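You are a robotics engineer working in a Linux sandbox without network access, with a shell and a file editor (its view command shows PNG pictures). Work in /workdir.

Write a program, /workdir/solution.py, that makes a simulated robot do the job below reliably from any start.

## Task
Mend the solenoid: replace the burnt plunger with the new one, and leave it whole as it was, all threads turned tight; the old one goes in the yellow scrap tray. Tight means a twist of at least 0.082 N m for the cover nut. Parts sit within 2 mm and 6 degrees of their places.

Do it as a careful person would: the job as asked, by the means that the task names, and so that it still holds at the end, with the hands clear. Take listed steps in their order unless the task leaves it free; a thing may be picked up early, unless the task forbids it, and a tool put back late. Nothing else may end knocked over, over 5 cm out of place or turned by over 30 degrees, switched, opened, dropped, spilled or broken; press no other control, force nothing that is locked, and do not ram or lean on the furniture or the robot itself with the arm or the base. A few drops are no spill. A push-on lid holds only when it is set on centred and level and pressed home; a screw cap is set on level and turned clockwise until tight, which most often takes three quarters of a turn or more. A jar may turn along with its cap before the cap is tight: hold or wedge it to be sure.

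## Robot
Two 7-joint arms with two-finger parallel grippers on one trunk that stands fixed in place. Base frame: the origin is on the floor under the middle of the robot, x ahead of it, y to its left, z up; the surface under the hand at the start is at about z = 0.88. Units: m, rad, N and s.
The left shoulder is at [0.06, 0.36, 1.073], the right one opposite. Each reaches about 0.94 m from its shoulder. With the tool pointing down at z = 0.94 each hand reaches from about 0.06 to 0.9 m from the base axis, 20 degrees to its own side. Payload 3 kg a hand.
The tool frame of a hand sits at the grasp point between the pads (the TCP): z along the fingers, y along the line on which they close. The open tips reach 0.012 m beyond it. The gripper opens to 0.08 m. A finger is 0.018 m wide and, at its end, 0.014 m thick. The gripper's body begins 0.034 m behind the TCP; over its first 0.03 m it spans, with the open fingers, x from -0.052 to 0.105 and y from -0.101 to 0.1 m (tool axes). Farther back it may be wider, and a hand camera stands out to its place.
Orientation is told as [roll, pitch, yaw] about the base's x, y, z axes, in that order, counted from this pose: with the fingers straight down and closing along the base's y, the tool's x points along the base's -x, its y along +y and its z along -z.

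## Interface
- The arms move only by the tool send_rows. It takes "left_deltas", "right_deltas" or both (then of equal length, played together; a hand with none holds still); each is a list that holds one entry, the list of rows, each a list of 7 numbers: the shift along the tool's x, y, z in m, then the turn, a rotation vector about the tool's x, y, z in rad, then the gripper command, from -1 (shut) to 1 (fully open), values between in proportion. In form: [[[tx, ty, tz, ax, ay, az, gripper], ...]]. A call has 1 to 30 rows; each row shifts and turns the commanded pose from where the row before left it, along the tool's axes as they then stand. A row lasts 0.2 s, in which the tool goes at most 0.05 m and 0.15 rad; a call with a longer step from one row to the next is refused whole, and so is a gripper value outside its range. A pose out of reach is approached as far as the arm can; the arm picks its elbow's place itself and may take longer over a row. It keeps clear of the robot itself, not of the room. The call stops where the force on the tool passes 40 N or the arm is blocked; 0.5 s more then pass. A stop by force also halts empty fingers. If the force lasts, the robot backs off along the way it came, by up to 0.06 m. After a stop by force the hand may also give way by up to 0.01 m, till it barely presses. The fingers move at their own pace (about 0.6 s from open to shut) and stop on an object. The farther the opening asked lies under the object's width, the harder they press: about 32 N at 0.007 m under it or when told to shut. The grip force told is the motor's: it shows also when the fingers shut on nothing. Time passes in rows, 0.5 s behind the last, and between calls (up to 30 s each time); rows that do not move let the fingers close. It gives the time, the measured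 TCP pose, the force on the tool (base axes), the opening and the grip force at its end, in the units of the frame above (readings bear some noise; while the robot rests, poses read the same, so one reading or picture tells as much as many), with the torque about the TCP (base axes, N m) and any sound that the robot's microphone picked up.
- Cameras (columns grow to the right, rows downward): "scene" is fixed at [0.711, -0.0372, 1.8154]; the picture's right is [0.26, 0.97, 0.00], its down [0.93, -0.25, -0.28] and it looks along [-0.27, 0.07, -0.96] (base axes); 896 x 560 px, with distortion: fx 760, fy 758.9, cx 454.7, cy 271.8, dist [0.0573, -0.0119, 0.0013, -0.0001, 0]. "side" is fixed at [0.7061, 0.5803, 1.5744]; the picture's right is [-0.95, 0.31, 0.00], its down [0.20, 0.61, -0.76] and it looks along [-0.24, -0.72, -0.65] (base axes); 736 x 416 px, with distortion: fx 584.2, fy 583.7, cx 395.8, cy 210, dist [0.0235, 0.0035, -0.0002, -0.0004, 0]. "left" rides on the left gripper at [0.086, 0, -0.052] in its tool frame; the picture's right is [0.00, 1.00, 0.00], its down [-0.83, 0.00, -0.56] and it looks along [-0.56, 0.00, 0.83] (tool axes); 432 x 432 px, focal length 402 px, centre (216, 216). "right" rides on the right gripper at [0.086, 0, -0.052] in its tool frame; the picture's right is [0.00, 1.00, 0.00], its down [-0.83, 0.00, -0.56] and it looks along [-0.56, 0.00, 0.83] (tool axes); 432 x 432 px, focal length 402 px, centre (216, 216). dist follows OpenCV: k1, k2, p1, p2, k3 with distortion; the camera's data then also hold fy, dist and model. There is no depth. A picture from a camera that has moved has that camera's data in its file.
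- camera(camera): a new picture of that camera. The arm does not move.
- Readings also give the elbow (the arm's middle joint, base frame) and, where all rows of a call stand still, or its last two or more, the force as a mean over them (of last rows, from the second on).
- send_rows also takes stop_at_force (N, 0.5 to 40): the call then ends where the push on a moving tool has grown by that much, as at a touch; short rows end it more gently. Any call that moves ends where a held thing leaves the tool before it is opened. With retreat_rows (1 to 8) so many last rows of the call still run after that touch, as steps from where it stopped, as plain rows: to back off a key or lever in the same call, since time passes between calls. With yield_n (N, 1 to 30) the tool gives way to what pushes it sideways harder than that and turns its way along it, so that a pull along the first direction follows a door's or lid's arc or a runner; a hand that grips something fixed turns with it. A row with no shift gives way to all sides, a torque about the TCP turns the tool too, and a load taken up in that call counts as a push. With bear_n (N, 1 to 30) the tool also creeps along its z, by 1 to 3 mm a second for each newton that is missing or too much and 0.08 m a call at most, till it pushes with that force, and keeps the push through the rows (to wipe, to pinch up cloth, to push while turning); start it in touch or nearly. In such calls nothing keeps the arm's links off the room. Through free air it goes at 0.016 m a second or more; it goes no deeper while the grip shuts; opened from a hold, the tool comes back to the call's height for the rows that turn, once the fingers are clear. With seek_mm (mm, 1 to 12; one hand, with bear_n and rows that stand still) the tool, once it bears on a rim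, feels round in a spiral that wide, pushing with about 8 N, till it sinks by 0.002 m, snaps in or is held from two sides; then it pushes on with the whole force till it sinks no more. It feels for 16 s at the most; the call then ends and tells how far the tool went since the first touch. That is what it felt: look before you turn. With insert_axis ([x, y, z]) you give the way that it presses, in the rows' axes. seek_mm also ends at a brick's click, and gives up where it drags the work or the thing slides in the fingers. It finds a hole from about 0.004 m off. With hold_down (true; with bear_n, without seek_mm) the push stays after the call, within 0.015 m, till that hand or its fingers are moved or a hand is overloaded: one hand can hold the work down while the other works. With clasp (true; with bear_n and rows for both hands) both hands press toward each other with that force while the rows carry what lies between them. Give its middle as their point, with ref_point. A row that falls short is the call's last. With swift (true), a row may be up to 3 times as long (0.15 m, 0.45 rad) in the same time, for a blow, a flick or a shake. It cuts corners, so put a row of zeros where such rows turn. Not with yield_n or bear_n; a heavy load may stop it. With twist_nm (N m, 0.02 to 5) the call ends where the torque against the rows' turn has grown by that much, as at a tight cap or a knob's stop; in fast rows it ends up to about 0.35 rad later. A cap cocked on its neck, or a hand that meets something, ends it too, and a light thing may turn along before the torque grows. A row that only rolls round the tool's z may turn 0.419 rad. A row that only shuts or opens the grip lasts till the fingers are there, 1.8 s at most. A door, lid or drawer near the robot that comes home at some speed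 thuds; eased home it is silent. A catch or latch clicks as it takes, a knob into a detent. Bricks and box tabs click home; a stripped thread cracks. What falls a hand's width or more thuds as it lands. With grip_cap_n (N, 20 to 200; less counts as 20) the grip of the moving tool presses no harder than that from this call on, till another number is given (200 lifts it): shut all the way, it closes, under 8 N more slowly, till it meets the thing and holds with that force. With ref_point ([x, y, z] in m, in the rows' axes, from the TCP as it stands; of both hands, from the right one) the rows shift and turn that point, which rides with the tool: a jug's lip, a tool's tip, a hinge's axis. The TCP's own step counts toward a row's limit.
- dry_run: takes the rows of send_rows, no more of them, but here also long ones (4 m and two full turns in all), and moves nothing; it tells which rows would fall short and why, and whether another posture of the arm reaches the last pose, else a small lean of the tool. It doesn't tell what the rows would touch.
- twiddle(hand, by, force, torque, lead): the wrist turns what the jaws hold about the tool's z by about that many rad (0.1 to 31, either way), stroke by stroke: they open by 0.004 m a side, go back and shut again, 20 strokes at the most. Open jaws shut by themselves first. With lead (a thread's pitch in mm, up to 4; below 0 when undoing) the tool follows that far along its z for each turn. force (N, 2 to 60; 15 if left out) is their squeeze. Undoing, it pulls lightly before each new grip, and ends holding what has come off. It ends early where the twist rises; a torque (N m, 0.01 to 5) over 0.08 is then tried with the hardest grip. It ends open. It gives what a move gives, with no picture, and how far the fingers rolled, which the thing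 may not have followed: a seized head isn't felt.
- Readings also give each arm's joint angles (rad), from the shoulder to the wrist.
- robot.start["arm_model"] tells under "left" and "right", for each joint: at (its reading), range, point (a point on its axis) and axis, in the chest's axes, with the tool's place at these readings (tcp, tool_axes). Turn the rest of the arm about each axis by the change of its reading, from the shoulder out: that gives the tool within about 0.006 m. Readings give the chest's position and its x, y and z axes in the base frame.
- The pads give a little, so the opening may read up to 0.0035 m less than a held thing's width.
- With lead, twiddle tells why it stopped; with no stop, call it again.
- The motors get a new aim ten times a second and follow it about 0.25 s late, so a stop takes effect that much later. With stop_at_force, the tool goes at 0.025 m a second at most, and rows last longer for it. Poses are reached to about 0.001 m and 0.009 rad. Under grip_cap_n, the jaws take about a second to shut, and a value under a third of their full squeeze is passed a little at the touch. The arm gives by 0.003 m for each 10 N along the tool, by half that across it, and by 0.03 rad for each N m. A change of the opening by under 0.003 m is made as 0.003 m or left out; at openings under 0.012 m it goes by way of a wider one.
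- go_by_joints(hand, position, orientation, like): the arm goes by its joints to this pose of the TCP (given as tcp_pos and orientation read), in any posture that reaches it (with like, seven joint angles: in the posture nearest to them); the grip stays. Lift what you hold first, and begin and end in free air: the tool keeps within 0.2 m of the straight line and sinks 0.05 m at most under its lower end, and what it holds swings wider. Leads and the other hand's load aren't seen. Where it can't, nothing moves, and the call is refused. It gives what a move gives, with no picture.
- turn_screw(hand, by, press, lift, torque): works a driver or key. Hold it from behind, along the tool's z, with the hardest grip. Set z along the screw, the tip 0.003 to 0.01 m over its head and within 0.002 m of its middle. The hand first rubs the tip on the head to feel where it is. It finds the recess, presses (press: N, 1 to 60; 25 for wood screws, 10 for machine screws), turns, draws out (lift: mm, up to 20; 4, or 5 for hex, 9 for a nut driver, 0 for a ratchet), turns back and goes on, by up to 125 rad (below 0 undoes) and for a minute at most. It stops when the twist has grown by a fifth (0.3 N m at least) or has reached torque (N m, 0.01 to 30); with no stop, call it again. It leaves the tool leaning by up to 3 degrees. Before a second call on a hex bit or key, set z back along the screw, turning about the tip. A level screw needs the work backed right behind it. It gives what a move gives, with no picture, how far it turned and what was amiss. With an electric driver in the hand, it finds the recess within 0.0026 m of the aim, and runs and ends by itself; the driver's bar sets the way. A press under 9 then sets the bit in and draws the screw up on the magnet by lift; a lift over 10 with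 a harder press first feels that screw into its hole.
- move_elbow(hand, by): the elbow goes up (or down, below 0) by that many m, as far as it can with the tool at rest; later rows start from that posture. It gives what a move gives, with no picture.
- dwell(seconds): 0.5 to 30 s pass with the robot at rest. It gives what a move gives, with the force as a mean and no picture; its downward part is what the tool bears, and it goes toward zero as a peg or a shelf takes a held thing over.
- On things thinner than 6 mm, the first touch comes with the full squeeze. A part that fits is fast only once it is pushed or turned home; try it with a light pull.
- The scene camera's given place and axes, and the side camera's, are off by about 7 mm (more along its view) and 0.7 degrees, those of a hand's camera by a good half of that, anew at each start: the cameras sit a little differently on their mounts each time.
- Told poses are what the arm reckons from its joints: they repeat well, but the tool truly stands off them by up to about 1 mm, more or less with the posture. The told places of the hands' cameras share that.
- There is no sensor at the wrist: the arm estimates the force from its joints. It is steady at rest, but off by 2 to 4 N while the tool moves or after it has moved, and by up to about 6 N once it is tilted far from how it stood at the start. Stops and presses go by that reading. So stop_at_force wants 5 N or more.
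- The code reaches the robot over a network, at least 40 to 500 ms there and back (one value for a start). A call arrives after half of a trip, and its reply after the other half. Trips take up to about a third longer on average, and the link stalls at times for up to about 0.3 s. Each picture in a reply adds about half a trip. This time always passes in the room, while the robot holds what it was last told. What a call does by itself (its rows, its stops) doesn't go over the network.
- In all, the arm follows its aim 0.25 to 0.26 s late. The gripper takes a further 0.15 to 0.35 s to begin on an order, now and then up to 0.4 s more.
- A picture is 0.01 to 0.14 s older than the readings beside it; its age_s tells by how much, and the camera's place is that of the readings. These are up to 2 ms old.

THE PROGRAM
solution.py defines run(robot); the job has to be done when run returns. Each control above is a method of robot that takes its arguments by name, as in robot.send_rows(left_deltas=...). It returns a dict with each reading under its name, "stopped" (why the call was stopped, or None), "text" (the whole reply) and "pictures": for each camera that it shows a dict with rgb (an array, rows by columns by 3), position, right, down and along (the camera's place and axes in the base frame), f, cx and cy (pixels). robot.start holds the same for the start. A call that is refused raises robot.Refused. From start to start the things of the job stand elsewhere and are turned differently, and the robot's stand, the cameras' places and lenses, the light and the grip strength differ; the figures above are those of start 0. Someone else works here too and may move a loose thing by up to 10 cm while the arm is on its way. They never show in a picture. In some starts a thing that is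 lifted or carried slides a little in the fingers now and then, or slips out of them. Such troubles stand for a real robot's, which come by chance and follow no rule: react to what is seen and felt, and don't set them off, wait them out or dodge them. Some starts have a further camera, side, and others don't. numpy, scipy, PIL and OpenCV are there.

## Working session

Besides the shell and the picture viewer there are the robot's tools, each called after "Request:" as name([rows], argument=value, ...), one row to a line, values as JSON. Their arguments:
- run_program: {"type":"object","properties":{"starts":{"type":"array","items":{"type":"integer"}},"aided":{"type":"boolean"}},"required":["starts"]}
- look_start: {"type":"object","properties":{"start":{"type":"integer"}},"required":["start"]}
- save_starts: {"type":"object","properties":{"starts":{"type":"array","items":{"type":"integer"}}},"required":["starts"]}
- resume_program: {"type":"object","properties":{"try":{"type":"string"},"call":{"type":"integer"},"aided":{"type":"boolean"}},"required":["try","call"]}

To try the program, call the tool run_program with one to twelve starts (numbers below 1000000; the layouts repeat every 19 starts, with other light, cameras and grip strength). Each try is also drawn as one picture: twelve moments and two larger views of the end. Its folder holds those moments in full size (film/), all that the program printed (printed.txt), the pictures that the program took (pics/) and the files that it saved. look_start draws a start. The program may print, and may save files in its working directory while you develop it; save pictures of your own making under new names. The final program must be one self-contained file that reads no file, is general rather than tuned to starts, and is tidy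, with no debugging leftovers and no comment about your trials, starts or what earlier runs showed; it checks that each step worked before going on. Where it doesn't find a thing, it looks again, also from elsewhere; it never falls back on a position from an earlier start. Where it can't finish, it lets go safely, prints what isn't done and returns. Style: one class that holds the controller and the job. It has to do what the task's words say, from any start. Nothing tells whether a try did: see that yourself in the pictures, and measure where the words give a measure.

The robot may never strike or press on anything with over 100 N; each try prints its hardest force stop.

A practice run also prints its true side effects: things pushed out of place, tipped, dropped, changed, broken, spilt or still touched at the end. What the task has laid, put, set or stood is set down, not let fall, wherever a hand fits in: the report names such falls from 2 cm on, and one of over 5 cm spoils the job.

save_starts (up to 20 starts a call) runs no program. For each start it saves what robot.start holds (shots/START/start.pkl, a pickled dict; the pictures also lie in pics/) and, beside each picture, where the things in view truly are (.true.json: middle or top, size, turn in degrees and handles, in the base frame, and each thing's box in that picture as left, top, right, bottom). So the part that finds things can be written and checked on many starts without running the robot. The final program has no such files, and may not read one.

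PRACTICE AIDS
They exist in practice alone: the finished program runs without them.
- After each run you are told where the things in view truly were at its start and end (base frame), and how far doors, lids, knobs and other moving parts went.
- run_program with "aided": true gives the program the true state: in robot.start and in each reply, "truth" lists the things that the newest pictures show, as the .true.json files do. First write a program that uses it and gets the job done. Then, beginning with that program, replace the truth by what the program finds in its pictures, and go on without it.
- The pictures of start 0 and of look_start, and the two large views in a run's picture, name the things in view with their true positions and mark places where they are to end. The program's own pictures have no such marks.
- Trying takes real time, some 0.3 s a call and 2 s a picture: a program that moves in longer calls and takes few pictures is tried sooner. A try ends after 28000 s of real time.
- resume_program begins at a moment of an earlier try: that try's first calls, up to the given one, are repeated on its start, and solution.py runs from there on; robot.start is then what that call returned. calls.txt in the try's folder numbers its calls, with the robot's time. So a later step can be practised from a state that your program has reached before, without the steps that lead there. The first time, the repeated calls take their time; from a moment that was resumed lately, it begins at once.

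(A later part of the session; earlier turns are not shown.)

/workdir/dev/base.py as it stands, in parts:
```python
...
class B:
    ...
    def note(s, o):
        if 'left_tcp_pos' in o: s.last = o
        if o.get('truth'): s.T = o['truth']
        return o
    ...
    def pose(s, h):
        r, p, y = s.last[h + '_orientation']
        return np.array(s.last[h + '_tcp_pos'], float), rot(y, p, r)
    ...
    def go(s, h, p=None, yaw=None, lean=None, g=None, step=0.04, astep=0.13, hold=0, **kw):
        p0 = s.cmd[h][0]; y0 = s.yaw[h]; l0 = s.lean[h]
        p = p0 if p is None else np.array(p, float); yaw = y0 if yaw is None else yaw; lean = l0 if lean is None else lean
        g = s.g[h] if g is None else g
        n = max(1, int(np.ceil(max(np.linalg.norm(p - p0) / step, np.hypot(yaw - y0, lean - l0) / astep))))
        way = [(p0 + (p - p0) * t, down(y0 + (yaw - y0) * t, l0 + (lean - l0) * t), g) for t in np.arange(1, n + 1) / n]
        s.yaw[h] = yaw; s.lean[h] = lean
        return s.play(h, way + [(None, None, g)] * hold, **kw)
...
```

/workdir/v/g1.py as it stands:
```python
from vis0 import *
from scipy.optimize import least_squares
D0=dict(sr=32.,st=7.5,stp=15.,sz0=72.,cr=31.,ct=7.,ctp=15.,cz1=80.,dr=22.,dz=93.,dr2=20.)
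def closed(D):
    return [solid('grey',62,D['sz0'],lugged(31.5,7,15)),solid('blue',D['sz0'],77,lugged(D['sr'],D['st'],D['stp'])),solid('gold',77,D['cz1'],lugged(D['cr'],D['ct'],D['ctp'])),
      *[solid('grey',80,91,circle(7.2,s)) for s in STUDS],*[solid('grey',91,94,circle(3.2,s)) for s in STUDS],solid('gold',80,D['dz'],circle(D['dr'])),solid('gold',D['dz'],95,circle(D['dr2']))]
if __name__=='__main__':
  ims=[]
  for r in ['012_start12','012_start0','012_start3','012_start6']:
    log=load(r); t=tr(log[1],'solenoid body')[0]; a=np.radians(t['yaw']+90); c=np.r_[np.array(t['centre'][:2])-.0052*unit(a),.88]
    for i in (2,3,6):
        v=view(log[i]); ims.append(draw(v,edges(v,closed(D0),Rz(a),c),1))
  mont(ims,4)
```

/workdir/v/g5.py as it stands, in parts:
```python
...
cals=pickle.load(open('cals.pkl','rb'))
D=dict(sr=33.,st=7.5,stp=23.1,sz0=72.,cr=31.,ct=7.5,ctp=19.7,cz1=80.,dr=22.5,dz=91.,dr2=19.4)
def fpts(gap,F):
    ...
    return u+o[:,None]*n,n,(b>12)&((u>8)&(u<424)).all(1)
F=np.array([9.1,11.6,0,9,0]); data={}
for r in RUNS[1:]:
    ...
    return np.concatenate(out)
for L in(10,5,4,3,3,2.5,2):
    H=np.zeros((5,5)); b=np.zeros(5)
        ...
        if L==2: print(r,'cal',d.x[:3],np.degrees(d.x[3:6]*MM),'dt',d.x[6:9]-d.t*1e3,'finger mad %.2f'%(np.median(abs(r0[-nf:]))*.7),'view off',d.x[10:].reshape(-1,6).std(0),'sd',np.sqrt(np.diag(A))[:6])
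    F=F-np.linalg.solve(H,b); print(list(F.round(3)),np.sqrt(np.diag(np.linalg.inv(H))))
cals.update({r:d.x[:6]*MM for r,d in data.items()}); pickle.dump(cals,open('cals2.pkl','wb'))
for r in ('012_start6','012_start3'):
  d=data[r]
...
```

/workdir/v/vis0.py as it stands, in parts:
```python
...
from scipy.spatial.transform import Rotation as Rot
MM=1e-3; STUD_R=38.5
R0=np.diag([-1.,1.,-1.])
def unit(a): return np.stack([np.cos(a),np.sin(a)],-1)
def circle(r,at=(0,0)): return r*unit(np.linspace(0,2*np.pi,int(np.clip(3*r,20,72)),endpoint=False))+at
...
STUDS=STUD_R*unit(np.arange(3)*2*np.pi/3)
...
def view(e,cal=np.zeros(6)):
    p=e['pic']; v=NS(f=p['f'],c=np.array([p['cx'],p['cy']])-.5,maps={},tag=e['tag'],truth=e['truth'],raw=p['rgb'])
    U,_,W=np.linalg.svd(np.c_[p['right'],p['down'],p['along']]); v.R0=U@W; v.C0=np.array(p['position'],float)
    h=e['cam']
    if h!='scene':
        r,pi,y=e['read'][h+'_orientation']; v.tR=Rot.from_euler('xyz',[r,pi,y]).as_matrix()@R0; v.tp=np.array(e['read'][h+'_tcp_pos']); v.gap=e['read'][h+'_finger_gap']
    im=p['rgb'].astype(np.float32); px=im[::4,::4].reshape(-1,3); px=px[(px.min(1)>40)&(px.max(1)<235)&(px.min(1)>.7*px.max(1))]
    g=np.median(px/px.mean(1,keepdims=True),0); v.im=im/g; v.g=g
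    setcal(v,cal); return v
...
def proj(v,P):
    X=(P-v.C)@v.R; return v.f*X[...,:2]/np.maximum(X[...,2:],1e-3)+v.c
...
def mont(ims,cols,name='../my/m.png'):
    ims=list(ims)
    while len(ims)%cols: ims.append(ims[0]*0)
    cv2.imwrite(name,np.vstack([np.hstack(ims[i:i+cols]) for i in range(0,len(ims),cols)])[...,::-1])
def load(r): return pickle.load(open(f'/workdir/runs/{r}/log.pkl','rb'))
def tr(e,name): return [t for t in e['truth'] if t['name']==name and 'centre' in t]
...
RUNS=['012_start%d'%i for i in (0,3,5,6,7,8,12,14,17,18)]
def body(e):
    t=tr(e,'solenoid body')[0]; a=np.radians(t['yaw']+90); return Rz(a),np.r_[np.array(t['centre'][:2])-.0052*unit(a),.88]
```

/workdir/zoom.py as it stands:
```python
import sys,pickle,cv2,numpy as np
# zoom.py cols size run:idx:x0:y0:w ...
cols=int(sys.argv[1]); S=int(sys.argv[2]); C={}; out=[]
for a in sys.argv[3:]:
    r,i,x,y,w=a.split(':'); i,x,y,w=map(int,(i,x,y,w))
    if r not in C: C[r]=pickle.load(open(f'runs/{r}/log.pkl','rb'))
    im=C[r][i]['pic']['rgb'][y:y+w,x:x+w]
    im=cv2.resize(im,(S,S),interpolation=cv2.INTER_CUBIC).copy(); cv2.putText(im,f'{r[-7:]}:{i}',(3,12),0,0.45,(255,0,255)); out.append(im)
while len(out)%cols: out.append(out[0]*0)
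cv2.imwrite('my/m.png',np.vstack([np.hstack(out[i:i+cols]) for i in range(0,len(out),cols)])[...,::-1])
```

```bash
cd /workdir/v && cat > g6.py <<'E'
from vis0 import *
np.set_printoptions(precision=2,suppress=True,linewidth=170)
for s in range(0,19,3):
    o=pickle.load(open(f'../shots/{s}/start.pkl','rb')); out=[]
    for h in('left','right'):
        v=view(dict(pic=o['pictures'][h],tag='',truth=None,cam=h,read=o)); out+=[(v.C0-v.tp)@v.tR*1e3,(v.tR.T@v.R0)[:,2]*1e3]
    print(*out)
log=load('012_start6')
for e in log[14:27]+log[50:58]:
    v=view(e); print(e['tag'][:14].ljust(14),(v.C0-v.tp)@v.tR*1e3,(v.tR.T@v.R0)[:,2]*1e3,(v.tR.T@v.R0)[0,0]*1e3,e['read']['left_orientation'],e['read']['left_tcp_pos'])
E
python3 g6.py; head -c 1200 ../runs/012_start6/calls.txt; ls ../runs/012_start6 ../runs/012_start6/pics | head -20
```

```text
[ 86.5   -0.35 -51.8 ] [-563.81   -0.81  825.91] [ 86.7   0.7 -51.9] [-563.39   -0.77  826.19]
[ 86.2   -0.07 -51.8 ] [-563.07    1.9   826.41] [ 87.   -0.4 -52.1] [-563.28    0.77  826.27]
[ 86.2    0.7  -51.67] [-562.68   -1.23  826.67] [ 86.1   -0.7  -52.07] [-562.27   -0.92  826.96]
[ 86.8  -0.6 -51.6] [-563.09   -0.71  826.39] [ 85.9   1.2 -52.4] [-563.39   -0.11  826.19]
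[ 86.3   -0.4  -51.73] [-562.43   -0.59  826.84] [ 86.6   0.8 -51.9] [-561.86   -1.    827.23]
[ 86.4    0.6  -51.53] [-561.72    0.95  827.33] [ 86.1  -0.7 -52.3] [-561.49    0.4   827.48]
[ 87.8   0.6 -50.5] [-563.03   -0.69  826.44] [ 86.5   -1.03 -52.  ] [-563.09   -0.76  826.39]
far stud       [ 87.01   0.01 -51.7 ] [-563.51   -0.84  826.11] -0.5682715393022334 [0.004, 0.0, -0.663] [0.7137, 0.1955, 1.0297]
over stud      [ 87.18   0.42 -52.06] [-562.3    -0.17  826.93] -1.4920639059346925 [0.002, -0.003, -0.66] [0.7132, 0.1954, 1.0003]
at stud        [ 86.77   0.15 -51.57] [-563.12   -0.34  826.38] -1.4310254522649042 [0.002, -0.002, -0.66] [0.7128, 0.1956, 0.9751]
undo           [ 86.52   0.59 -51.77] [-561.73   -0.87  827.32] -1.8217623214359322 [-0.002, -0.002, -0.138] [0.713, 0.196, 0.9774]
undo           [ 86.4    0.43 -51.53] [-563.73    0.41  825.96] -1.2796412083773252 [-0.002, 0.002, -0.138] [0.7128, 0.196, 0.9792]
undo           [ 86.46   0.31 -51.8 ] [-562.37    0.15  826.89] -1.6459629120142463 [0.0, 0.0, -0.138] [0.7129, 0.1954, 0.981]
undo           [ 86.19   0.36 -51.57] [-562.84    0.77  826.57] -0.531119295658825 [0.0, -0.002, -0.14] [0.7128, 0.1955, 0.9819]
gripped cover  [ 86.6    0.4  -51.47] [-563.11    0.88  826.38] -0.9746059197382746 [0.0, -0.002, -0.14] [0.713, 0.1954, 0.9839]
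lifted cover n [ 86.71   0.49 -51.67] [-562.56    0.98  826.75] -0.6952743550836602 [0.0, -0.002, -0.14] [0.7131, 0.1954, 1.0088]
carried cover  [ 86.23   0.42 -51.27] [-561.2     0.95  827.68] -0.8273811668835875 [0.001, -0.002, 0.159] [0.7256, 0.466, 0.9215]
down cover nut [ 86.52   0.54 -51.93] [-563.63    0.77  826.02] -0.9028254023045339 [0.001, 0.002, 0.159] [0.7261, 0.4658, 0.8957]
left cover nut [ 86.42   0.52 -51.83] [-564.28    0.78  825.58] -0.6988759824612781 [0.001, 0.002, 0.159] [0.7256, 0.4658, 0.9355]
far stud       [ 86.47  -0.05 -52.24] [-561.84    0.44  827.25] -1.444450807231806 [0.0, 0.003, -1.691] [0.6867, 0.2565, 1.0294]
far solenoid c [ 87.21  -0.1  -51.87] [-563.96   -1.1   825.8 ] -2.402349742553903 [-0.003, -0.002, -1.585] [0.6857, 0.2191, 1.0652]
over solenoid  [ 87.06   0.05 -51.54] [-561.82    0.27  827.26] -1.0663834125587839 [-0.004, -0.005, -1.585] [0.6857, 0.218, 1.0056]
at solenoid co [ 86.76  -0.04 -51.33] [-562.01    0.26  827.13] -0.700371318014039 [-0.004, -0.005, -1.585] [0.6862, 0.2182, 0.9756]
gripped soleno [ 86.75   0.06 -51.53] [-562.54   -0.5   826.77] -0.8817966737077608 [-0.002, -0.005, -1.585] [0.6859, 0.2182, 0.9755]
lifted solenoi [ 86.85  -0.14 -51.63] [-561.99    0.96  827.14] -0.7631918666817796 [-0.004, -0.005, -1.585] [0.6859, 0.2184, 1.0006]
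carried soleno [ 86.95  -0.14 -51.64] [-561.65   -0.76  827.38] -0.6702492687841403 [-0.002, -0.005, -1.585] [0.7157, 0.5763, 0.9221]
down solenoid  [ 86.95  -0.14 -51.64] [-561.57   -0.17  827.43] -0.6279643756694284 [-0.002, -0.005, -1.585] [0.7157, 0.5765, 0.8985]
left solenoid  [ 87.07  -0.03 -51.27] [-562.49    0.53  826.81] -0.38478207770232137 [0.0, 0.005, -1.585] [0.7156, 0.576, 0.9376]
1 2.0 s send_rows
2 3.4 s send_rows
3 3.5 s camera
4 5.8 s send_rows
5 5.9 s camera
6 8.8 s send_rows
7 8.9 s camera
8 11.8 s send_rows
9 11.9 s camera
10 13.3 s send_rows
11 13.4 s camera
12 16.6 s send_rows
13 16.7 s camera
14 19.8 s send_rows
15 19.9 s camera
16 21.2 s send_rows
17 21.3 s camera
18 26.9 s send_rows
19 28.2 s send_rows
20 28.3 s camera
21 29.4 s send_rows
22 29.5 s camera
23 30.5 s send_rows
24 30.6 s camera
25 31.7 s send_rows
26 31.8 s camera
27 32.9 s send_rows
28 33.0 s camera
29 34.1 s send_rows
30 34.2 s camera
31 36.9 s send_rows
32 37.0 s camera
33 37.9 s send_rows
34 38.8 s send_rows
35 38.9 s camera
36 40.6 s send_rows
37 40.7 s camera
38 42.0 s send_rows
39 43.6 s send_rows
40 44.8 s send_rows
41 55.4 s send_rows
42 66.6 s send_rows
43 77.2 s send_rows
44 80.5 s send_rows
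45 80.6 s camera
46 90.9 s send_rows
47 102.7 s send_rows
48 112.9 s send_rows
49 116.2 s send_rows
50 116.3 s camera
51 127.4 s send_rows
52 138.6 s send_rows
53 149.2 s send_rows
54 152.2 s send_rows
55 152.4 s camera
56 156.0 s send_rows
57 156.2 s camera
58 157.4 s send_rows
59 158.6 s send_rows
60 158.8 s camera
61 160.6 s send_rows
62 160.7 s camera
63 161.8 s send_rows
64 163.8../runs/012_start6:
calls.txt
film
film.png
log.pkl
pics
printed.txt
solution.py

../runs/012_start6/pics:
000_left.json
000_left.png
000_right.json
000_right.png
000_scene.json
000_scene.png
000_side.json
000_side.png
003_scene.json
003_scene.png
```

```bash
cd /workdir/v && python3 - <<'E'
s=open('vis0.py').read()
s=s.replace("v.gap=e['read'][h+'_finger_gap']\n","""v.gap=e['read'][h+'_finger_gap']; v.told=v.tp.copy()
        if MODE=='cam': v.tR=v.R0@MOUNT_R.T; v.tp=v.C0-v.tR@MOUNT_P
        else: v.R0=v.tR@MOUNT_R; v.C0=v.tp+v.tR@MOUNT_P
""")
s=s.replace("def unit(a)","""import os; MODE=os.environ.get('MODE','cam')
_a=np.arcsin(.5627); MOUNT_R=np.array([[0,-np.cos(_a),-np.sin(_a)],[1,0,0],[0,-np.sin(_a),np.cos(_a)]]); MOUNT_P=np.array([.0865,0,-.0517])
def unit(a)""",1).replace("STUD_R=38.5","STUD_R=39.0")
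open('vis0.py','w').write(s)
s=open('g5.py').read().split("for r in ('012_start6'")[0].replace("D=dict(sr=33.,st=7.5,stp=23.1,sz0=72.,cr=31.,ct=7.5,ctp=19.7,cz1=80.,dr=22.5,dz=91.,dr2=19.4)","D=dict(sr=33.4,st=7.5,stp=23.1,sz0=72.,cr=31.3,ct=7.5,ctp=19.7,cz1=80.,dr=22.8,dz=91.,dr2=19.6)").replace("list(F.round(3))","F.round(3).tolist()").replace("(10,5,4,3,3,2.5,2)","(10,5,4,3,2)")
open('g5.py','w').write(s)
E
MODE=tcp python3 g5.py | tail -10; MODE=cam python3 g5.py | tail -10
```

```text
012_start3 cal [-2.34  2.11 -5.55] [-0.2   0.11  0.27] dt [-0.06 -0.31  0.02] finger mad 0.20 view off [0.24 0.31 0.2  0.25 0.23 0.55] sd [0.12 0.11 0.05 1.15 1.03 0.41]
012_start5 cal [-1.23  2.48 -7.91] [-0.3   0.26  0.27] dt [ 0.28 -0.02  0.11] finger mad 0.19 view off [0.15 0.19 0.18 0.15 0.25 0.39] sd [0.11 0.12 0.05 1.15 0.9  0.38]
012_start6 cal [-0.64 -5.48 -0.55] [0.36 0.15 0.24] dt [0.74 0.04 1.07] finger mad 0.22 view off [0.12 0.17 0.09 0.35 0.19 0.23] sd [0.14 0.11 0.06 1.14 1.23 0.57]
012_start7 cal [-1.72  3.72  4.46] [-0.1  -0.19  0.14] dt [ 0.01 -0.27 -0.19] finger mad 0.16 view off [0.21 0.2  0.22 0.24 0.31 0.55] sd [0.13 0.13 0.09 1.24 1.26 0.63]
012_start8 cal [-1.69 -2.49 -1.15] [-0.06  0.4   0.21] dt [ 0.28 -0.2  -0.1 ] finger mad 0.19 view off [0.13 0.34 0.2  0.32 0.21 0.22] sd [0.13 0.11 0.06 1.15 1.14 0.51]
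012_start12 cal [-0.15 -1.82 -6.1 ] [-0.1  -0.21 -0.14] dt [ 0.1  -0.04  0.01] finger mad 0.22 view off [0.11 0.09 0.1  0.22 0.24 0.17] sd [0.11 0.12 0.05 1.16 0.93 0.41]
012_start14 cal [ 2.72 -1.33  6.51] [ 0.45  0.18 -0.04] dt [-0.47  0.19 -0.38] finger mad 0.19 view off [0.17 0.14 0.29 0.22 0.29 0.26] sd [0.12 0.1  0.06 1.14 1.1  0.59]
012_start17 cal [2.84 3.62 1.79] [ 0.12 -0.27 -0.16] dt [-0.52  0.78  1.5 ] finger mad 0.22 view off [0.25 0.27 0.25 0.39 0.2  0.38] sd [0.14 0.13 0.12 1.12 1.2  1.44]
012_start18 cal [-1.16  4.62 -0.03] [-0.37  0.1   0.4 ] dt [-0.44  0.1   0.09] finger mad 0.18 view off [0.25 0.19 0.22 0.11 0.38 0.25] sd [0.13 0.11 0.05 1.14 1.21 0.48]
[9.436, 10.447, -0.002, 8.489, -0.082] [0.01 0.34 0.   0.13 0.13]
012_start3 cal [-2.26  1.99 -5.03] [-0.11  0.08  0.28] dt [ 0.5  -0.01 -0.73] finger mad 0.20 view off [0.19 0.22 0.13 0.2  0.29 0.08] sd [0.12 0.11 0.05 1.14 1.04 0.42]
012_start5 cal [-1.25  2.33 -7.37] [-0.23  0.27  0.26] dt [ 0.58  0.86 -0.7 ] finger mad 0.22 view off [0.19 0.37 0.16 0.19 0.33 0.43] sd [0.11 0.12 0.05 1.14 0.92 0.38]
012_start6 cal [-0.97 -5.76  0.06] [0.34 0.32 0.19] dt [0.74 0.51 0.53] finger mad 0.21 view off [0.09 0.13 0.11 0.29 0.27 0.37] sd [0.14 0.11 0.06 1.13 1.22 0.57]
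012_start7 cal [-1.36  3.55  4.93] [-0.03 -0.4   0.2 ] dt [-0.39  0.   -0.67] finger mad 0.14 view off [0.11 0.12 0.14 0.27 0.28 0.15] sd [0.13 0.13 0.09 1.24 1.26 0.66]
012_start8 cal [-1.75 -2.65 -0.62] [0.   0.42 0.19] dt [-0.15 -0.43 -0.88] finger mad 0.22 view off [0.22 0.37 0.27 0.33 0.2  0.25] sd [0.13 0.11 0.06 1.15 1.14 0.51]
012_start12 cal [-0.26 -2.   -5.55] [-0.05 -0.16 -0.16] dt [-0.18 -0.7  -0.69] finger mad 0.24 view off [0.23 0.23 0.15 0.27 0.22 0.26] sd [0.11 0.12 0.06 1.16 0.94 0.41]
012_start14 cal [ 2.83 -1.58  7.12] [ 0.46  0.11 -0.02] dt [-0.19 -0.08 -0.92] finger mad 0.18 view off [0.19 0.13 0.19 0.2  0.28 0.14] sd [0.12 0.1  0.06 1.14 1.12 0.59]
012_start17 cal [2.91 2.1  4.42] [ 0.21 -0.27 -0.07] dt [-0.82  0.56 -1.48] finger mad 0.22 view off [0.12 0.19 0.14 0.27 0.22 0.18] sd [0.12 0.1  0.05 1.1  1.16 0.5 ]
012_start18 cal [-1.21  3.84  0.89] [-0.71  0.13  0.39] dt [-0.25  0.5  -1.69] finger mad 0.22 view off [0.57 0.23 0.23 0.15 0.43 0.22] sd [0.13 0.11 0.06 1.14 1.2  0.48]
[9.441, 11.079, -0.003, 8.375, -0.089] [0.01 0.34 0.   0.13 0.13]
```

```bash
cd /workdir
cat > dev/e10.py <<'E'
def run(robot):
    b = B(robot); h = 'left'; rng = np.random.default_rng(0); np.set_printoptions(precision=1, suppress=True, linewidth=200)
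    def err():
        p, R = b.pose(h); q, Q = b.cmd[h]
        return np.r_[(p - q) * 1e3, Rot.from_matrix(R @ Q.T).as_rotvec() * 1e3]
    E = []
    for k in range(6):
        p = np.array([0.55 + 0.15 * rng.random(), 0.1 + 0.2 * rng.random(), 1.2]); b.go(h, p, rng.uniform(-2, 0.5)); L = [err()]
        for dz, st in ((30, .03), (10, .005), (3, .003), (3, .003), (1, .001), (1, .001)):
            p[2] -= dz * 1e-3; b.go(h, p, step=st); L.append(err())
        b.note(robot.dwell(seconds=1)); L.append(err())
        for d in ((.3, 0), (.3, 0), (-.3, 0), (0, .3), (0, .3), (0, -.5)):
            p[:2] += np.array(d) * 1e-3; b.go(h, p); L.append(err())
        p[2] -= .008; b.go(h, p, step=.002, stop_at_force=6); L.append(err())
        p[2] -= .002; b.go(h, p, step=.002, stop_at_force=6); L.append(err())
        E.append(L)
    E = np.array(E)
    for k in range(3): print(E[k].T[[0, 1, 2, 3, 4]])
    print('step change rms'); print(np.sqrt((np.diff(E, axis=1) ** 2).mean(0)).T.round(2).tolist())
E
cat dev/base.py dev/e10.py > solution.py
```

```text
(no output)
```

Request:
run_program(starts=[1], aided=true)

```text
start 1: the program ran to its end; ended at 141 s after 96 calls; force stops 0; side effects: none; picture: runs/013_start1/film.png
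truly, at the start (base frame, m): solenoid body middle [0.585, 0.065, 0.927], turned -116.0 degrees; new plunger middle [0.696, 0.054, 0.911], turned 170.0 degrees; cover seal middle [0.586, 0.064, 0.954], turned -116.0 degrees; solenoid cover middle [0.587, 0.064, 0.966], turned -116.0 degrees; cover nut middle [0.615, 0.05, 0.965], turned -116.0 degrees; cover nut middle [0.577, 0.105, 0.965], turned -116.0 degrees; cover nut middle [0.548, 0.045, 0.965], turned -116.0 degrees; yellow scrap tray top [0.655, -0.192, 0.884], turned -117.0 degrees; yellow scrap tray middle [0.655, -0.192, 0.894], turned -117.0 degrees; wooden plunger block middle [0.637, -0.059, 0.891], turned -107.0 degrees; vice jaw middle [0.91, -0.278, 0.958], slid to 0.03 (shut 0.0, open 0.09); rusty rotor middle [0.863, 0.02, 0.929], turned -90.0 degrees; shaft nut middle [0.865, 0.28, 1.026], turned -70.0 degrees; ribbed pulley middle [0.865, 0.28, 1.017], turned -70.0 degrees; vice handle middle [0.91, -0.366, 0.942], turned to 2160.0 degrees (shut 0.0, open 6480.0); pulley-up alternator middle [0.865, 0.28, 0.956], turned -70.0 degrees
truly, at the end (base frame, m): solenoid body middle [0.585, 0.065, 0.927], turned -116.0 degrees; new plunger middle [0.696, 0.054, 0.911], turned 170.0 degrees; cover seal middle [0.586, 0.064, 0.954], turned -116.0 degrees; solenoid cover middle [0.587, 0.064, 0.966], turned -116.0 degrees; cover nut middle [0.615, 0.05, 0.965], turned -116.0 degrees; cover nut middle [0.577, 0.105, 0.965], turned -116.0 degrees; cover nut middle [0.548, 0.045, 0.965], turned -116.0 degrees; yellow scrap tray top [0.655, -0.192, 0.884], turned -117.0 degrees; yellow scrap tray middle [0.655, -0.192, 0.894], turned -117.0 degrees; wooden plunger block middle [0.637, -0.059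, 0.891], turned -107.0 degrees; shaft nut middle [0.865, 0.28, 1.026], turned -70.0 degrees; ribbed pulley middle [0.865, 0.28, 1.017], turned -70.0 degrees; pulley-up alternator middle [0.865, 0.28, 0.956], turned -70.0 degrees; vice jaw middle [0.91, -0.278, 0.958], slid to 0.03 (shut 0.0, open 0.09); bright rotor middle [0.863, 0.14, 0.929], turned -90.0 degrees; rusty rotor middle [0.863, 0.02, 0.929], turned -90.0 degrees
truly, parts that move: vice jaw slides from 0 (shut) to 90 (open) mm: 30 at the start, 30 to 30 on the way, 30 at the end; vice handle turns from 0 (shut) to 6480 (open) degrees: 2160 at the start, 2160 to 2160 on the way, 2160 at the end
[[ 0.2 -0.2  0.   0.1  0.1  0.2  0.2  0.2 -0.1 -0.4 -0.1 -0.1 -0.  -0.1 -0.3 -0.3]
 [ 0.4  0.1  0.   0.  -0.1  0.   0.   0.   0.   0.   0.  -0.3  0.2  0.  -0.2 -0.2]
 [ 0.1  0.4 -0.1 -0.3 -0.1 -0.1 -0.3 -0.2 -0.2 -0.2 -0.2 -0.2 -0.1 -0.1 -0.5 -0.5]
 [ 5.9  6.2  6.8  4.9  6.8  4.9  4.9  4.9  4.9  4.9  4.9  4.9  4.9  6.8  4.3  4.9]
 [ 2.  -0.2  1.7  2.4  1.7  2.4  2.4  2.4  2.4  2.4  2.4  2.4  2.4  1.7  0.5  2.4]]
[[ 0.2  0.1  0.4  0.6  0.4  0.5  0.4  0.3 -0.1 -0.4 -0.1 -0.1 -0.1 -0.   0.1  0.2]
 [ 0.4  0.4  0.5  0.5  0.6  0.5  0.3  0.3  0.4  0.4  0.4  0.  -0.3  0.3  0.6  0.5]
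 [-0.1 -0.4  0.1  0.1 -0.2  0.3  0.1  0.2  0.2  0.2  0.2  0.2  0.2  0.2 -0.  -0. ]
 [-0.9  0.4  0.4  0.4  0.4  0.4  0.4  0.4  0.4  0.4  0.4  0.4  0.4  0.4  0.4  0.4]
 [-4.5 -2.  -2.  -2.  -2.  -2.  -2.  -2.  -2.  -2.  -2.  -2.  -2.  -2.  -2.  -2. ]]
[[ 0.1 -0.3 -0.1 -0.1 -0.1 -0.1 -0.2 -0.1 -0.5  0.2  0.4  0.4 -0.2 -0.5  0.1  0. ]
 [ 0.5  0.3  0.2  0.5  0.3  0.4  0.3  0.3  0.3 -0.   0.  -0.3  0.9  0.2 -0.2 -0.2]
 [ 0.2  0.7 -0.6 -0.3 -0.2 -0.2 -0.2 -0.2 -0.2 -0.3 -0.2 -0.3 -0.1 -0.3  0.   0. ]
 [ 0.9  0.3  1.5  0.3  0.3  0.3  0.3  0.3  0.3  0.3  0.3  0.3  0.3  0.3  0.3  0.3]
 [ 2.9  2.1  3.7  2.1  2.1  2.1  2.1  2.1  2.1  2.1  2.1  2.1  2.1  2.1  2.1  2.1]]
step change rms
[[0.28, 0.28, 0.1, 0.12, 0.12, 0.08, 0.06, 0.3, 0.5, 0.34, 0.22, 0.3, 0.22, 0.53, 0.11], [0.28, 0.1, 0.2, 0.14, 0.14, 0.09, 0.04, 0.03, 0.21, 0.26, 0.45, 0.7, 0.56, 0.51, 0.07], [0.61, 0.77, 0.21, 0.28, 0.3, 0.15, 0.08, 0.04, 0.41, 0.1, 0.07, 0.11, 0.1, 0.46, 0.2], [2.39, 0.65, 0.91, 0.77, 0.81, 0.0, 0.0, 0.0, 0.74, 0.74, 0.0, 0.0, 0.81, 1.04, 0.36], [1.57, 1.26, 0.7, 0.26, 0.42, 0.0, 0.0, 0.0, 0.34, 0.34, 0.0, 0.0, 0.42, 0.51, 0.84], [3.78, 0.0, 0.0, 0.0, 0.0, 0.0, 0.0, 0.0, 0.0, 0.0, 0.0, 0.0, 0.0, 0.0, 0.0]]
```

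```bash
cd /workdir/v && sed -i "s/os.environ.get('MODE','cam')/os.environ.get('MODE','tcp')/" vis0.py && python3 - <<'E'
s=open('g5.py').read().replace("F=np.array([9.1,11.6,0,9,0])","F=np.array([9.44,10.45,0,8.49,0])").replace("    F=F-np.linalg.solve(H,b);","   ").replace("(10,5,4,3,2)","(12,10,8,5,4,3,2)")
open('g5.py','w').write(s)
E
python3 g5.py | grep 012 | cut -c1-100; cat > n1.py <<'E'
from vis0 import *
cals=pickle.load(open('cals2.pkl','rb')); ims=[]
for r in RUNS:
    log=load(r); row=[]
    for tag,k in(('left cover nut',0),('left cover nut',1),('far cover nut',0),('over cover nut',0),('far arc shield',1),('lifted cover nut',0),('lifted cover nut',1),('carried cover nut',0),('carried cover nut',3),('before cover nut',0)):
        L=[e for e in log if e['tag']==tag]
        if len(L)<=k or not tr(L[k],'cover nut'): row.append(np.zeros((160,160,3),np.uint8)); continue
        e=L[k]; v=view(e,cals[r]); t=min(tr(e,'cover nut'),key=lambda t:np.linalg.norm(v.tp-t['centre'])); P=np.array(t['centre']); u=proj(v,P); w=.014*v.f/((P-v.C)@v.R[:,2])
        M=np.array([[w/80,0,u[0]-w],[0,w/80,u[1]-w]]); row.append(cv2.warpAffine(v.raw,M,(160,160),flags=cv2.WARP_INVERSE_MAP|cv2.INTER_CUBIC))
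    if row[0].any(): ims+=row
mont(ims,10)
E
python3 n1.py
```

```text
012_start3 cal [-2.32  2.13 -5.55] [-0.17  0.11  0.28] dt [-0.05 -0.32 -0.1 ] finger mad 0.21 view o
012_start5 cal [-1.23  2.51 -7.91] [-0.27  0.26  0.26] dt [ 0.28 -0.03 -0.03] finger mad 0.19 view o
012_start6 cal [-0.64 -5.47 -0.55] [0.38 0.15 0.25] dt [0.75 0.04 0.96] finger mad 0.22 view off [0.
012_start7 cal [-1.69  3.71  4.44] [-0.09 -0.21  0.15] dt [ 0.01 -0.28 -0.29] finger mad 0.16 view o
012_start8 cal [-1.68 -2.47 -1.15] [-0.03  0.39  0.21] dt [ 0.28 -0.21 -0.23] finger mad 0.18 view o
012_start12 cal [-0.14 -1.79 -6.12] [-0.07 -0.22 -0.14] dt [ 0.09 -0.05 -0.11] finger mad 0.24 view 
012_start14 cal [ 2.73 -1.31  6.52] [ 0.49  0.17 -0.03] dt [-0.48  0.19 -0.51] finger mad 0.19 view 
012_start17 cal [2.93 2.19 3.9 ] [ 0.11 -0.28 -0.06] dt [-0.33  0.71 -1.08] finger mad 0.24 view off
012_start18 cal [-1.16  4.64 -0.02] [-0.34  0.1   0.4 ] dt [-0.43  0.1  -0.04] finger mad 0.20 view 
```

View /workdir/my/m.png

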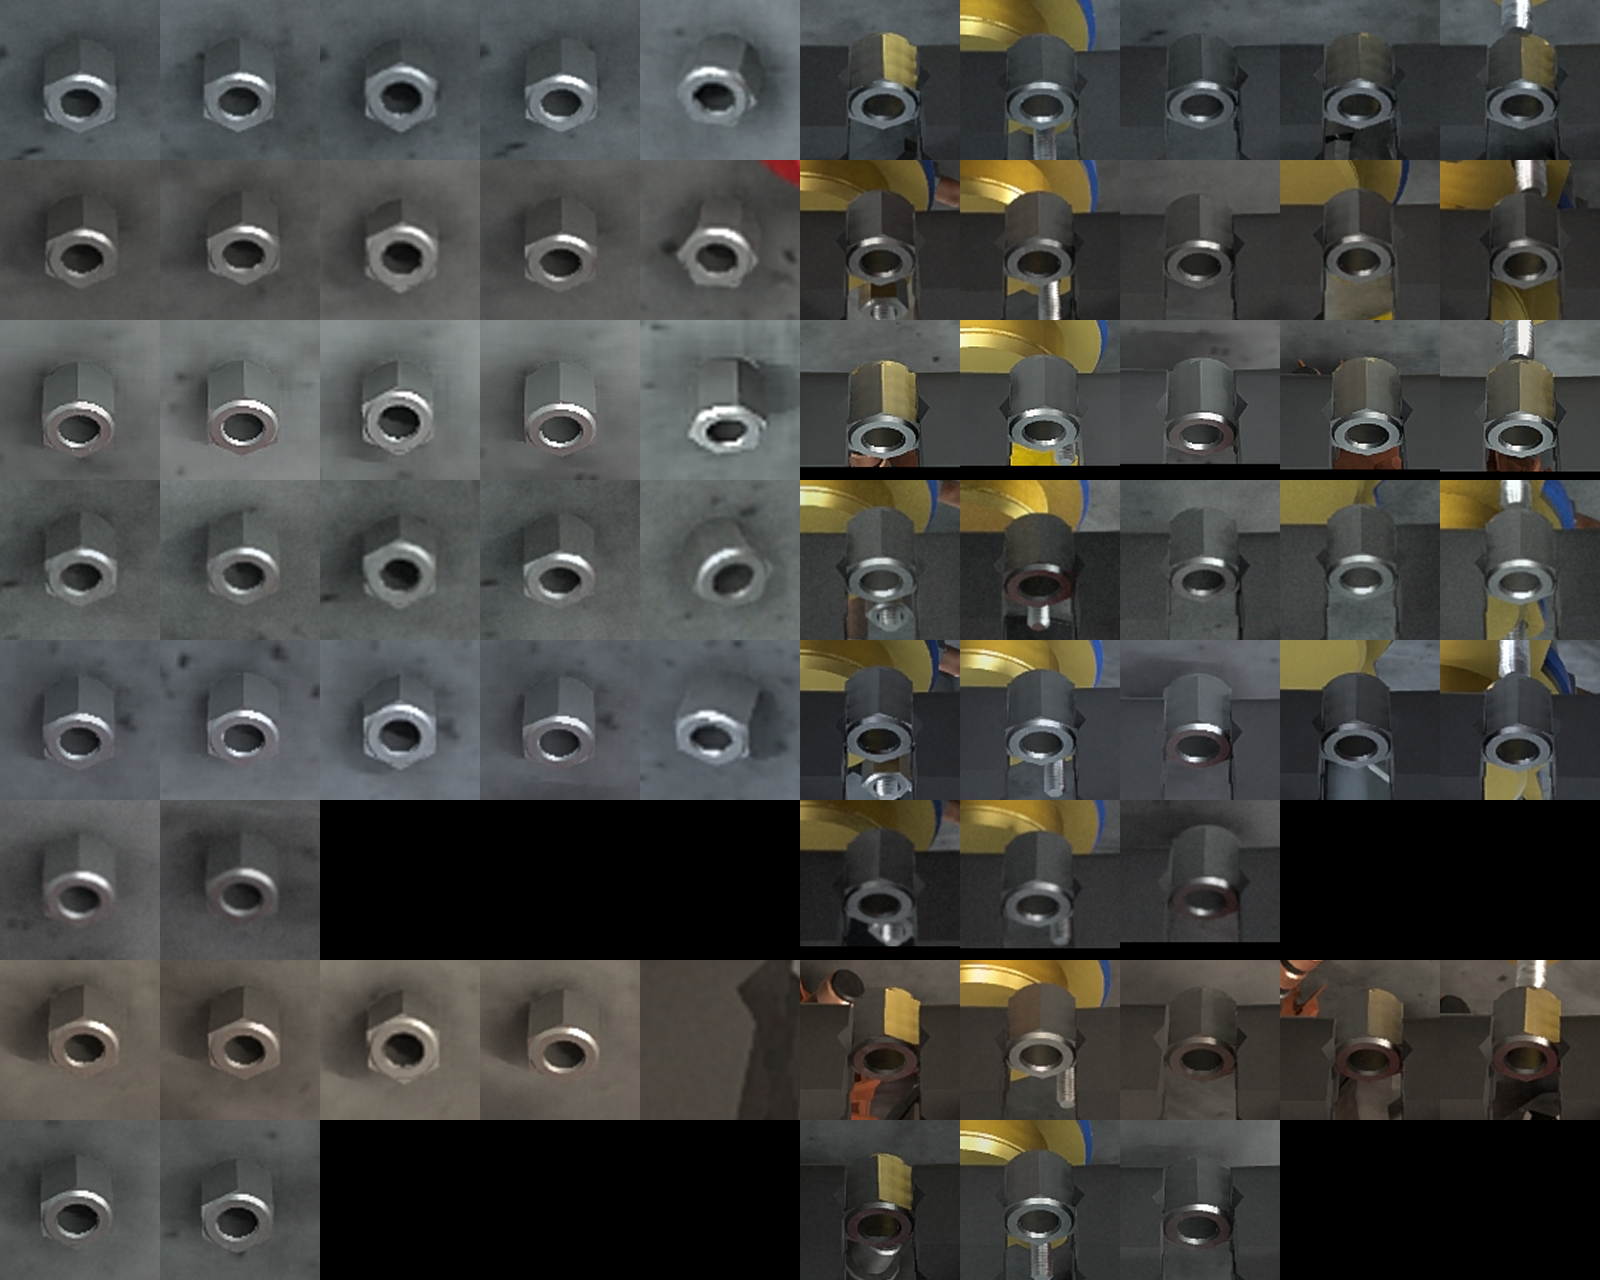

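```bash
cd /workdir/v && cat > n2.py <<'E'
from vis0 import *
cals=pickle.load(open('cals2.pkl','rb')); ims=[]
for r in RUNS:
    log=load(r); row=[]
    for tag,k,ss in(('over solenoid cover',0,(0,1,2)),('far burnt plunger',0,(0,1,2)),('carried cover nut',3,(0,1,2)),('carried cover nut',5,(2,))):
      for j in ss:
        L=[e for e in log if e['tag']==tag]
        if len(L)<=k: row.append(np.zeros((160,160,3),np.uint8)); continue
        e=L[k]; v=view(e,cals[r]); R,t=body(e); P=R@np.r_[STUDS[j]*MM,.088]+t; u=proj(v,P); w=.014*v.f/((P-v.C)@v.R[:,2])
        M=np.array([[w/80,0,u[0]-w],[0,w/80,u[1]-w]]); row.append(cv2.warpAffine(v.raw,M,(160,160),flags=cv2.WARP_INVERSE_MAP|cv2.INTER_CUBIC))
    if row[0].any(): ims+=row
mont(ims,10)
E
python3 n2.py
```

```text
(no output)
```

View /workdir/my/m.png

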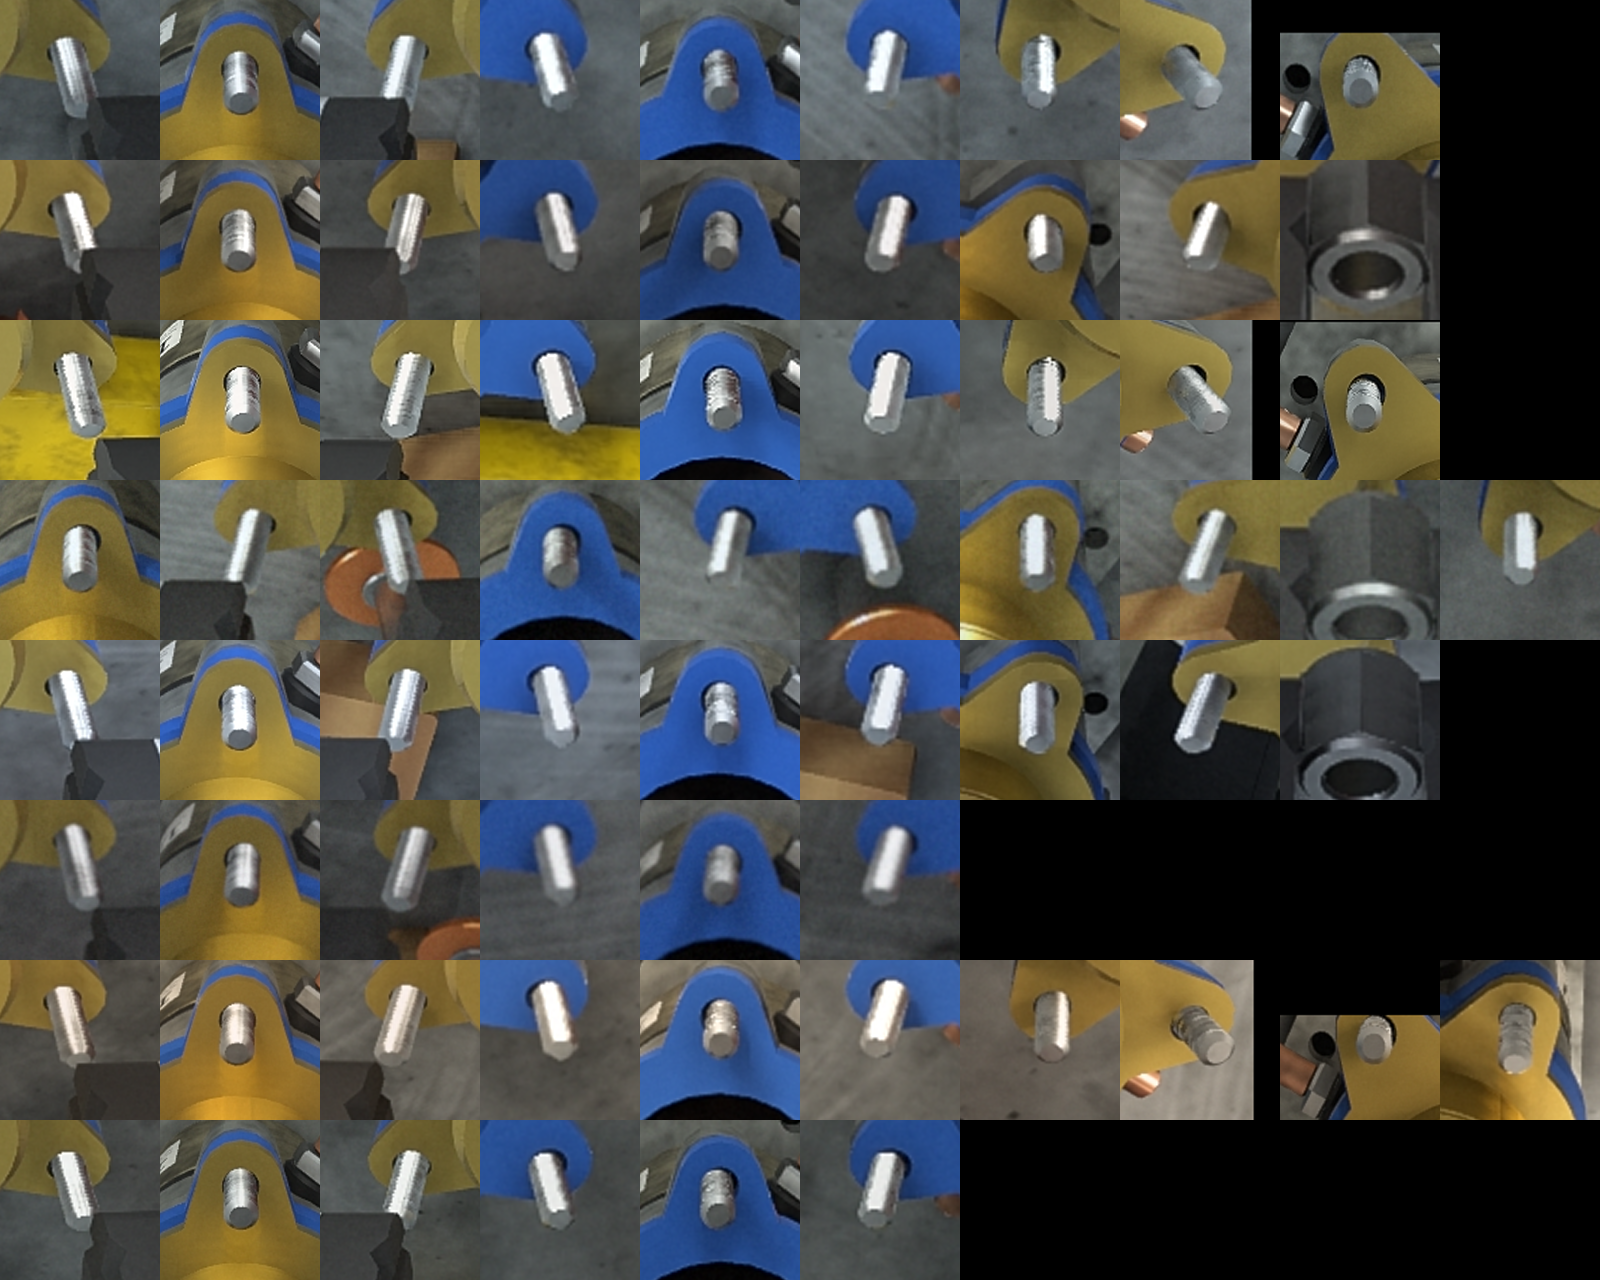

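```bash
cd /workdir/v && cat > s1.py <<'E'
from vis0 import *
cals=pickle.load(open('cals2.pkl','rb')); ims=[]
CELL=.002
for r in RUNS:
    log=load(r); V=[view(e,cals[r]) for e in log if e['tag']=='survey']; R,t=body(log[1])
    gx,gy=np.meshgrid(t[0]+.3-CELL*np.arange(280),t[1]+.5-CELL*np.arange(400),indexing='ij'); P=np.dstack([gx,gy,np.full_like(gx,.88)])
    T=[];M=[];C=[]
    for v in V:
        u=np.float32(proj(v,P)); g=np.log(v.im.mean(2)+10); 
        a=cv2.remap(cv2.GaussianBlur(g,(0,0),1),u,None,1,borderMode=cv2.BORDER_REPLICATE); T.append(a-cv2.GaussianBlur(a,(0,0),3))
        M.append((u[...,0]>4)&(u[...,0]<428)&(u[...,1]>4)&((u[...,1]<315)|(abs(u[...,0]-216)<110)&(u[...,1]<428))); C.append(cv2.remap(v.raw,u,None,1))
    best=np.full(gx.shape,-1.); bl=lambda x:cv2.GaussianBlur(x,(0,0),4)
    for i in range(len(V)-1):
        a,b=T[i],T[i+1]; n=2*bl(a*b)/(bl(a*a)+bl(b*b)+1e-6); best=np.where(M[i]&M[i+1],np.maximum(best,n),best)
    mos=sum(c*m[...,None].astype(float) for c,m in zip(C,M))/np.maximum(sum(M),1)[...,None]
    o=np.uint8(mos); q=cv2.applyColorMap(np.uint8(np.clip(best,0,1)*255),cv2.COLORMAP_JET)[...,::-1]
    ims+=[o,q]
mont(ims,4)
E
python3 s1.py
```

```text
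(no output)
```

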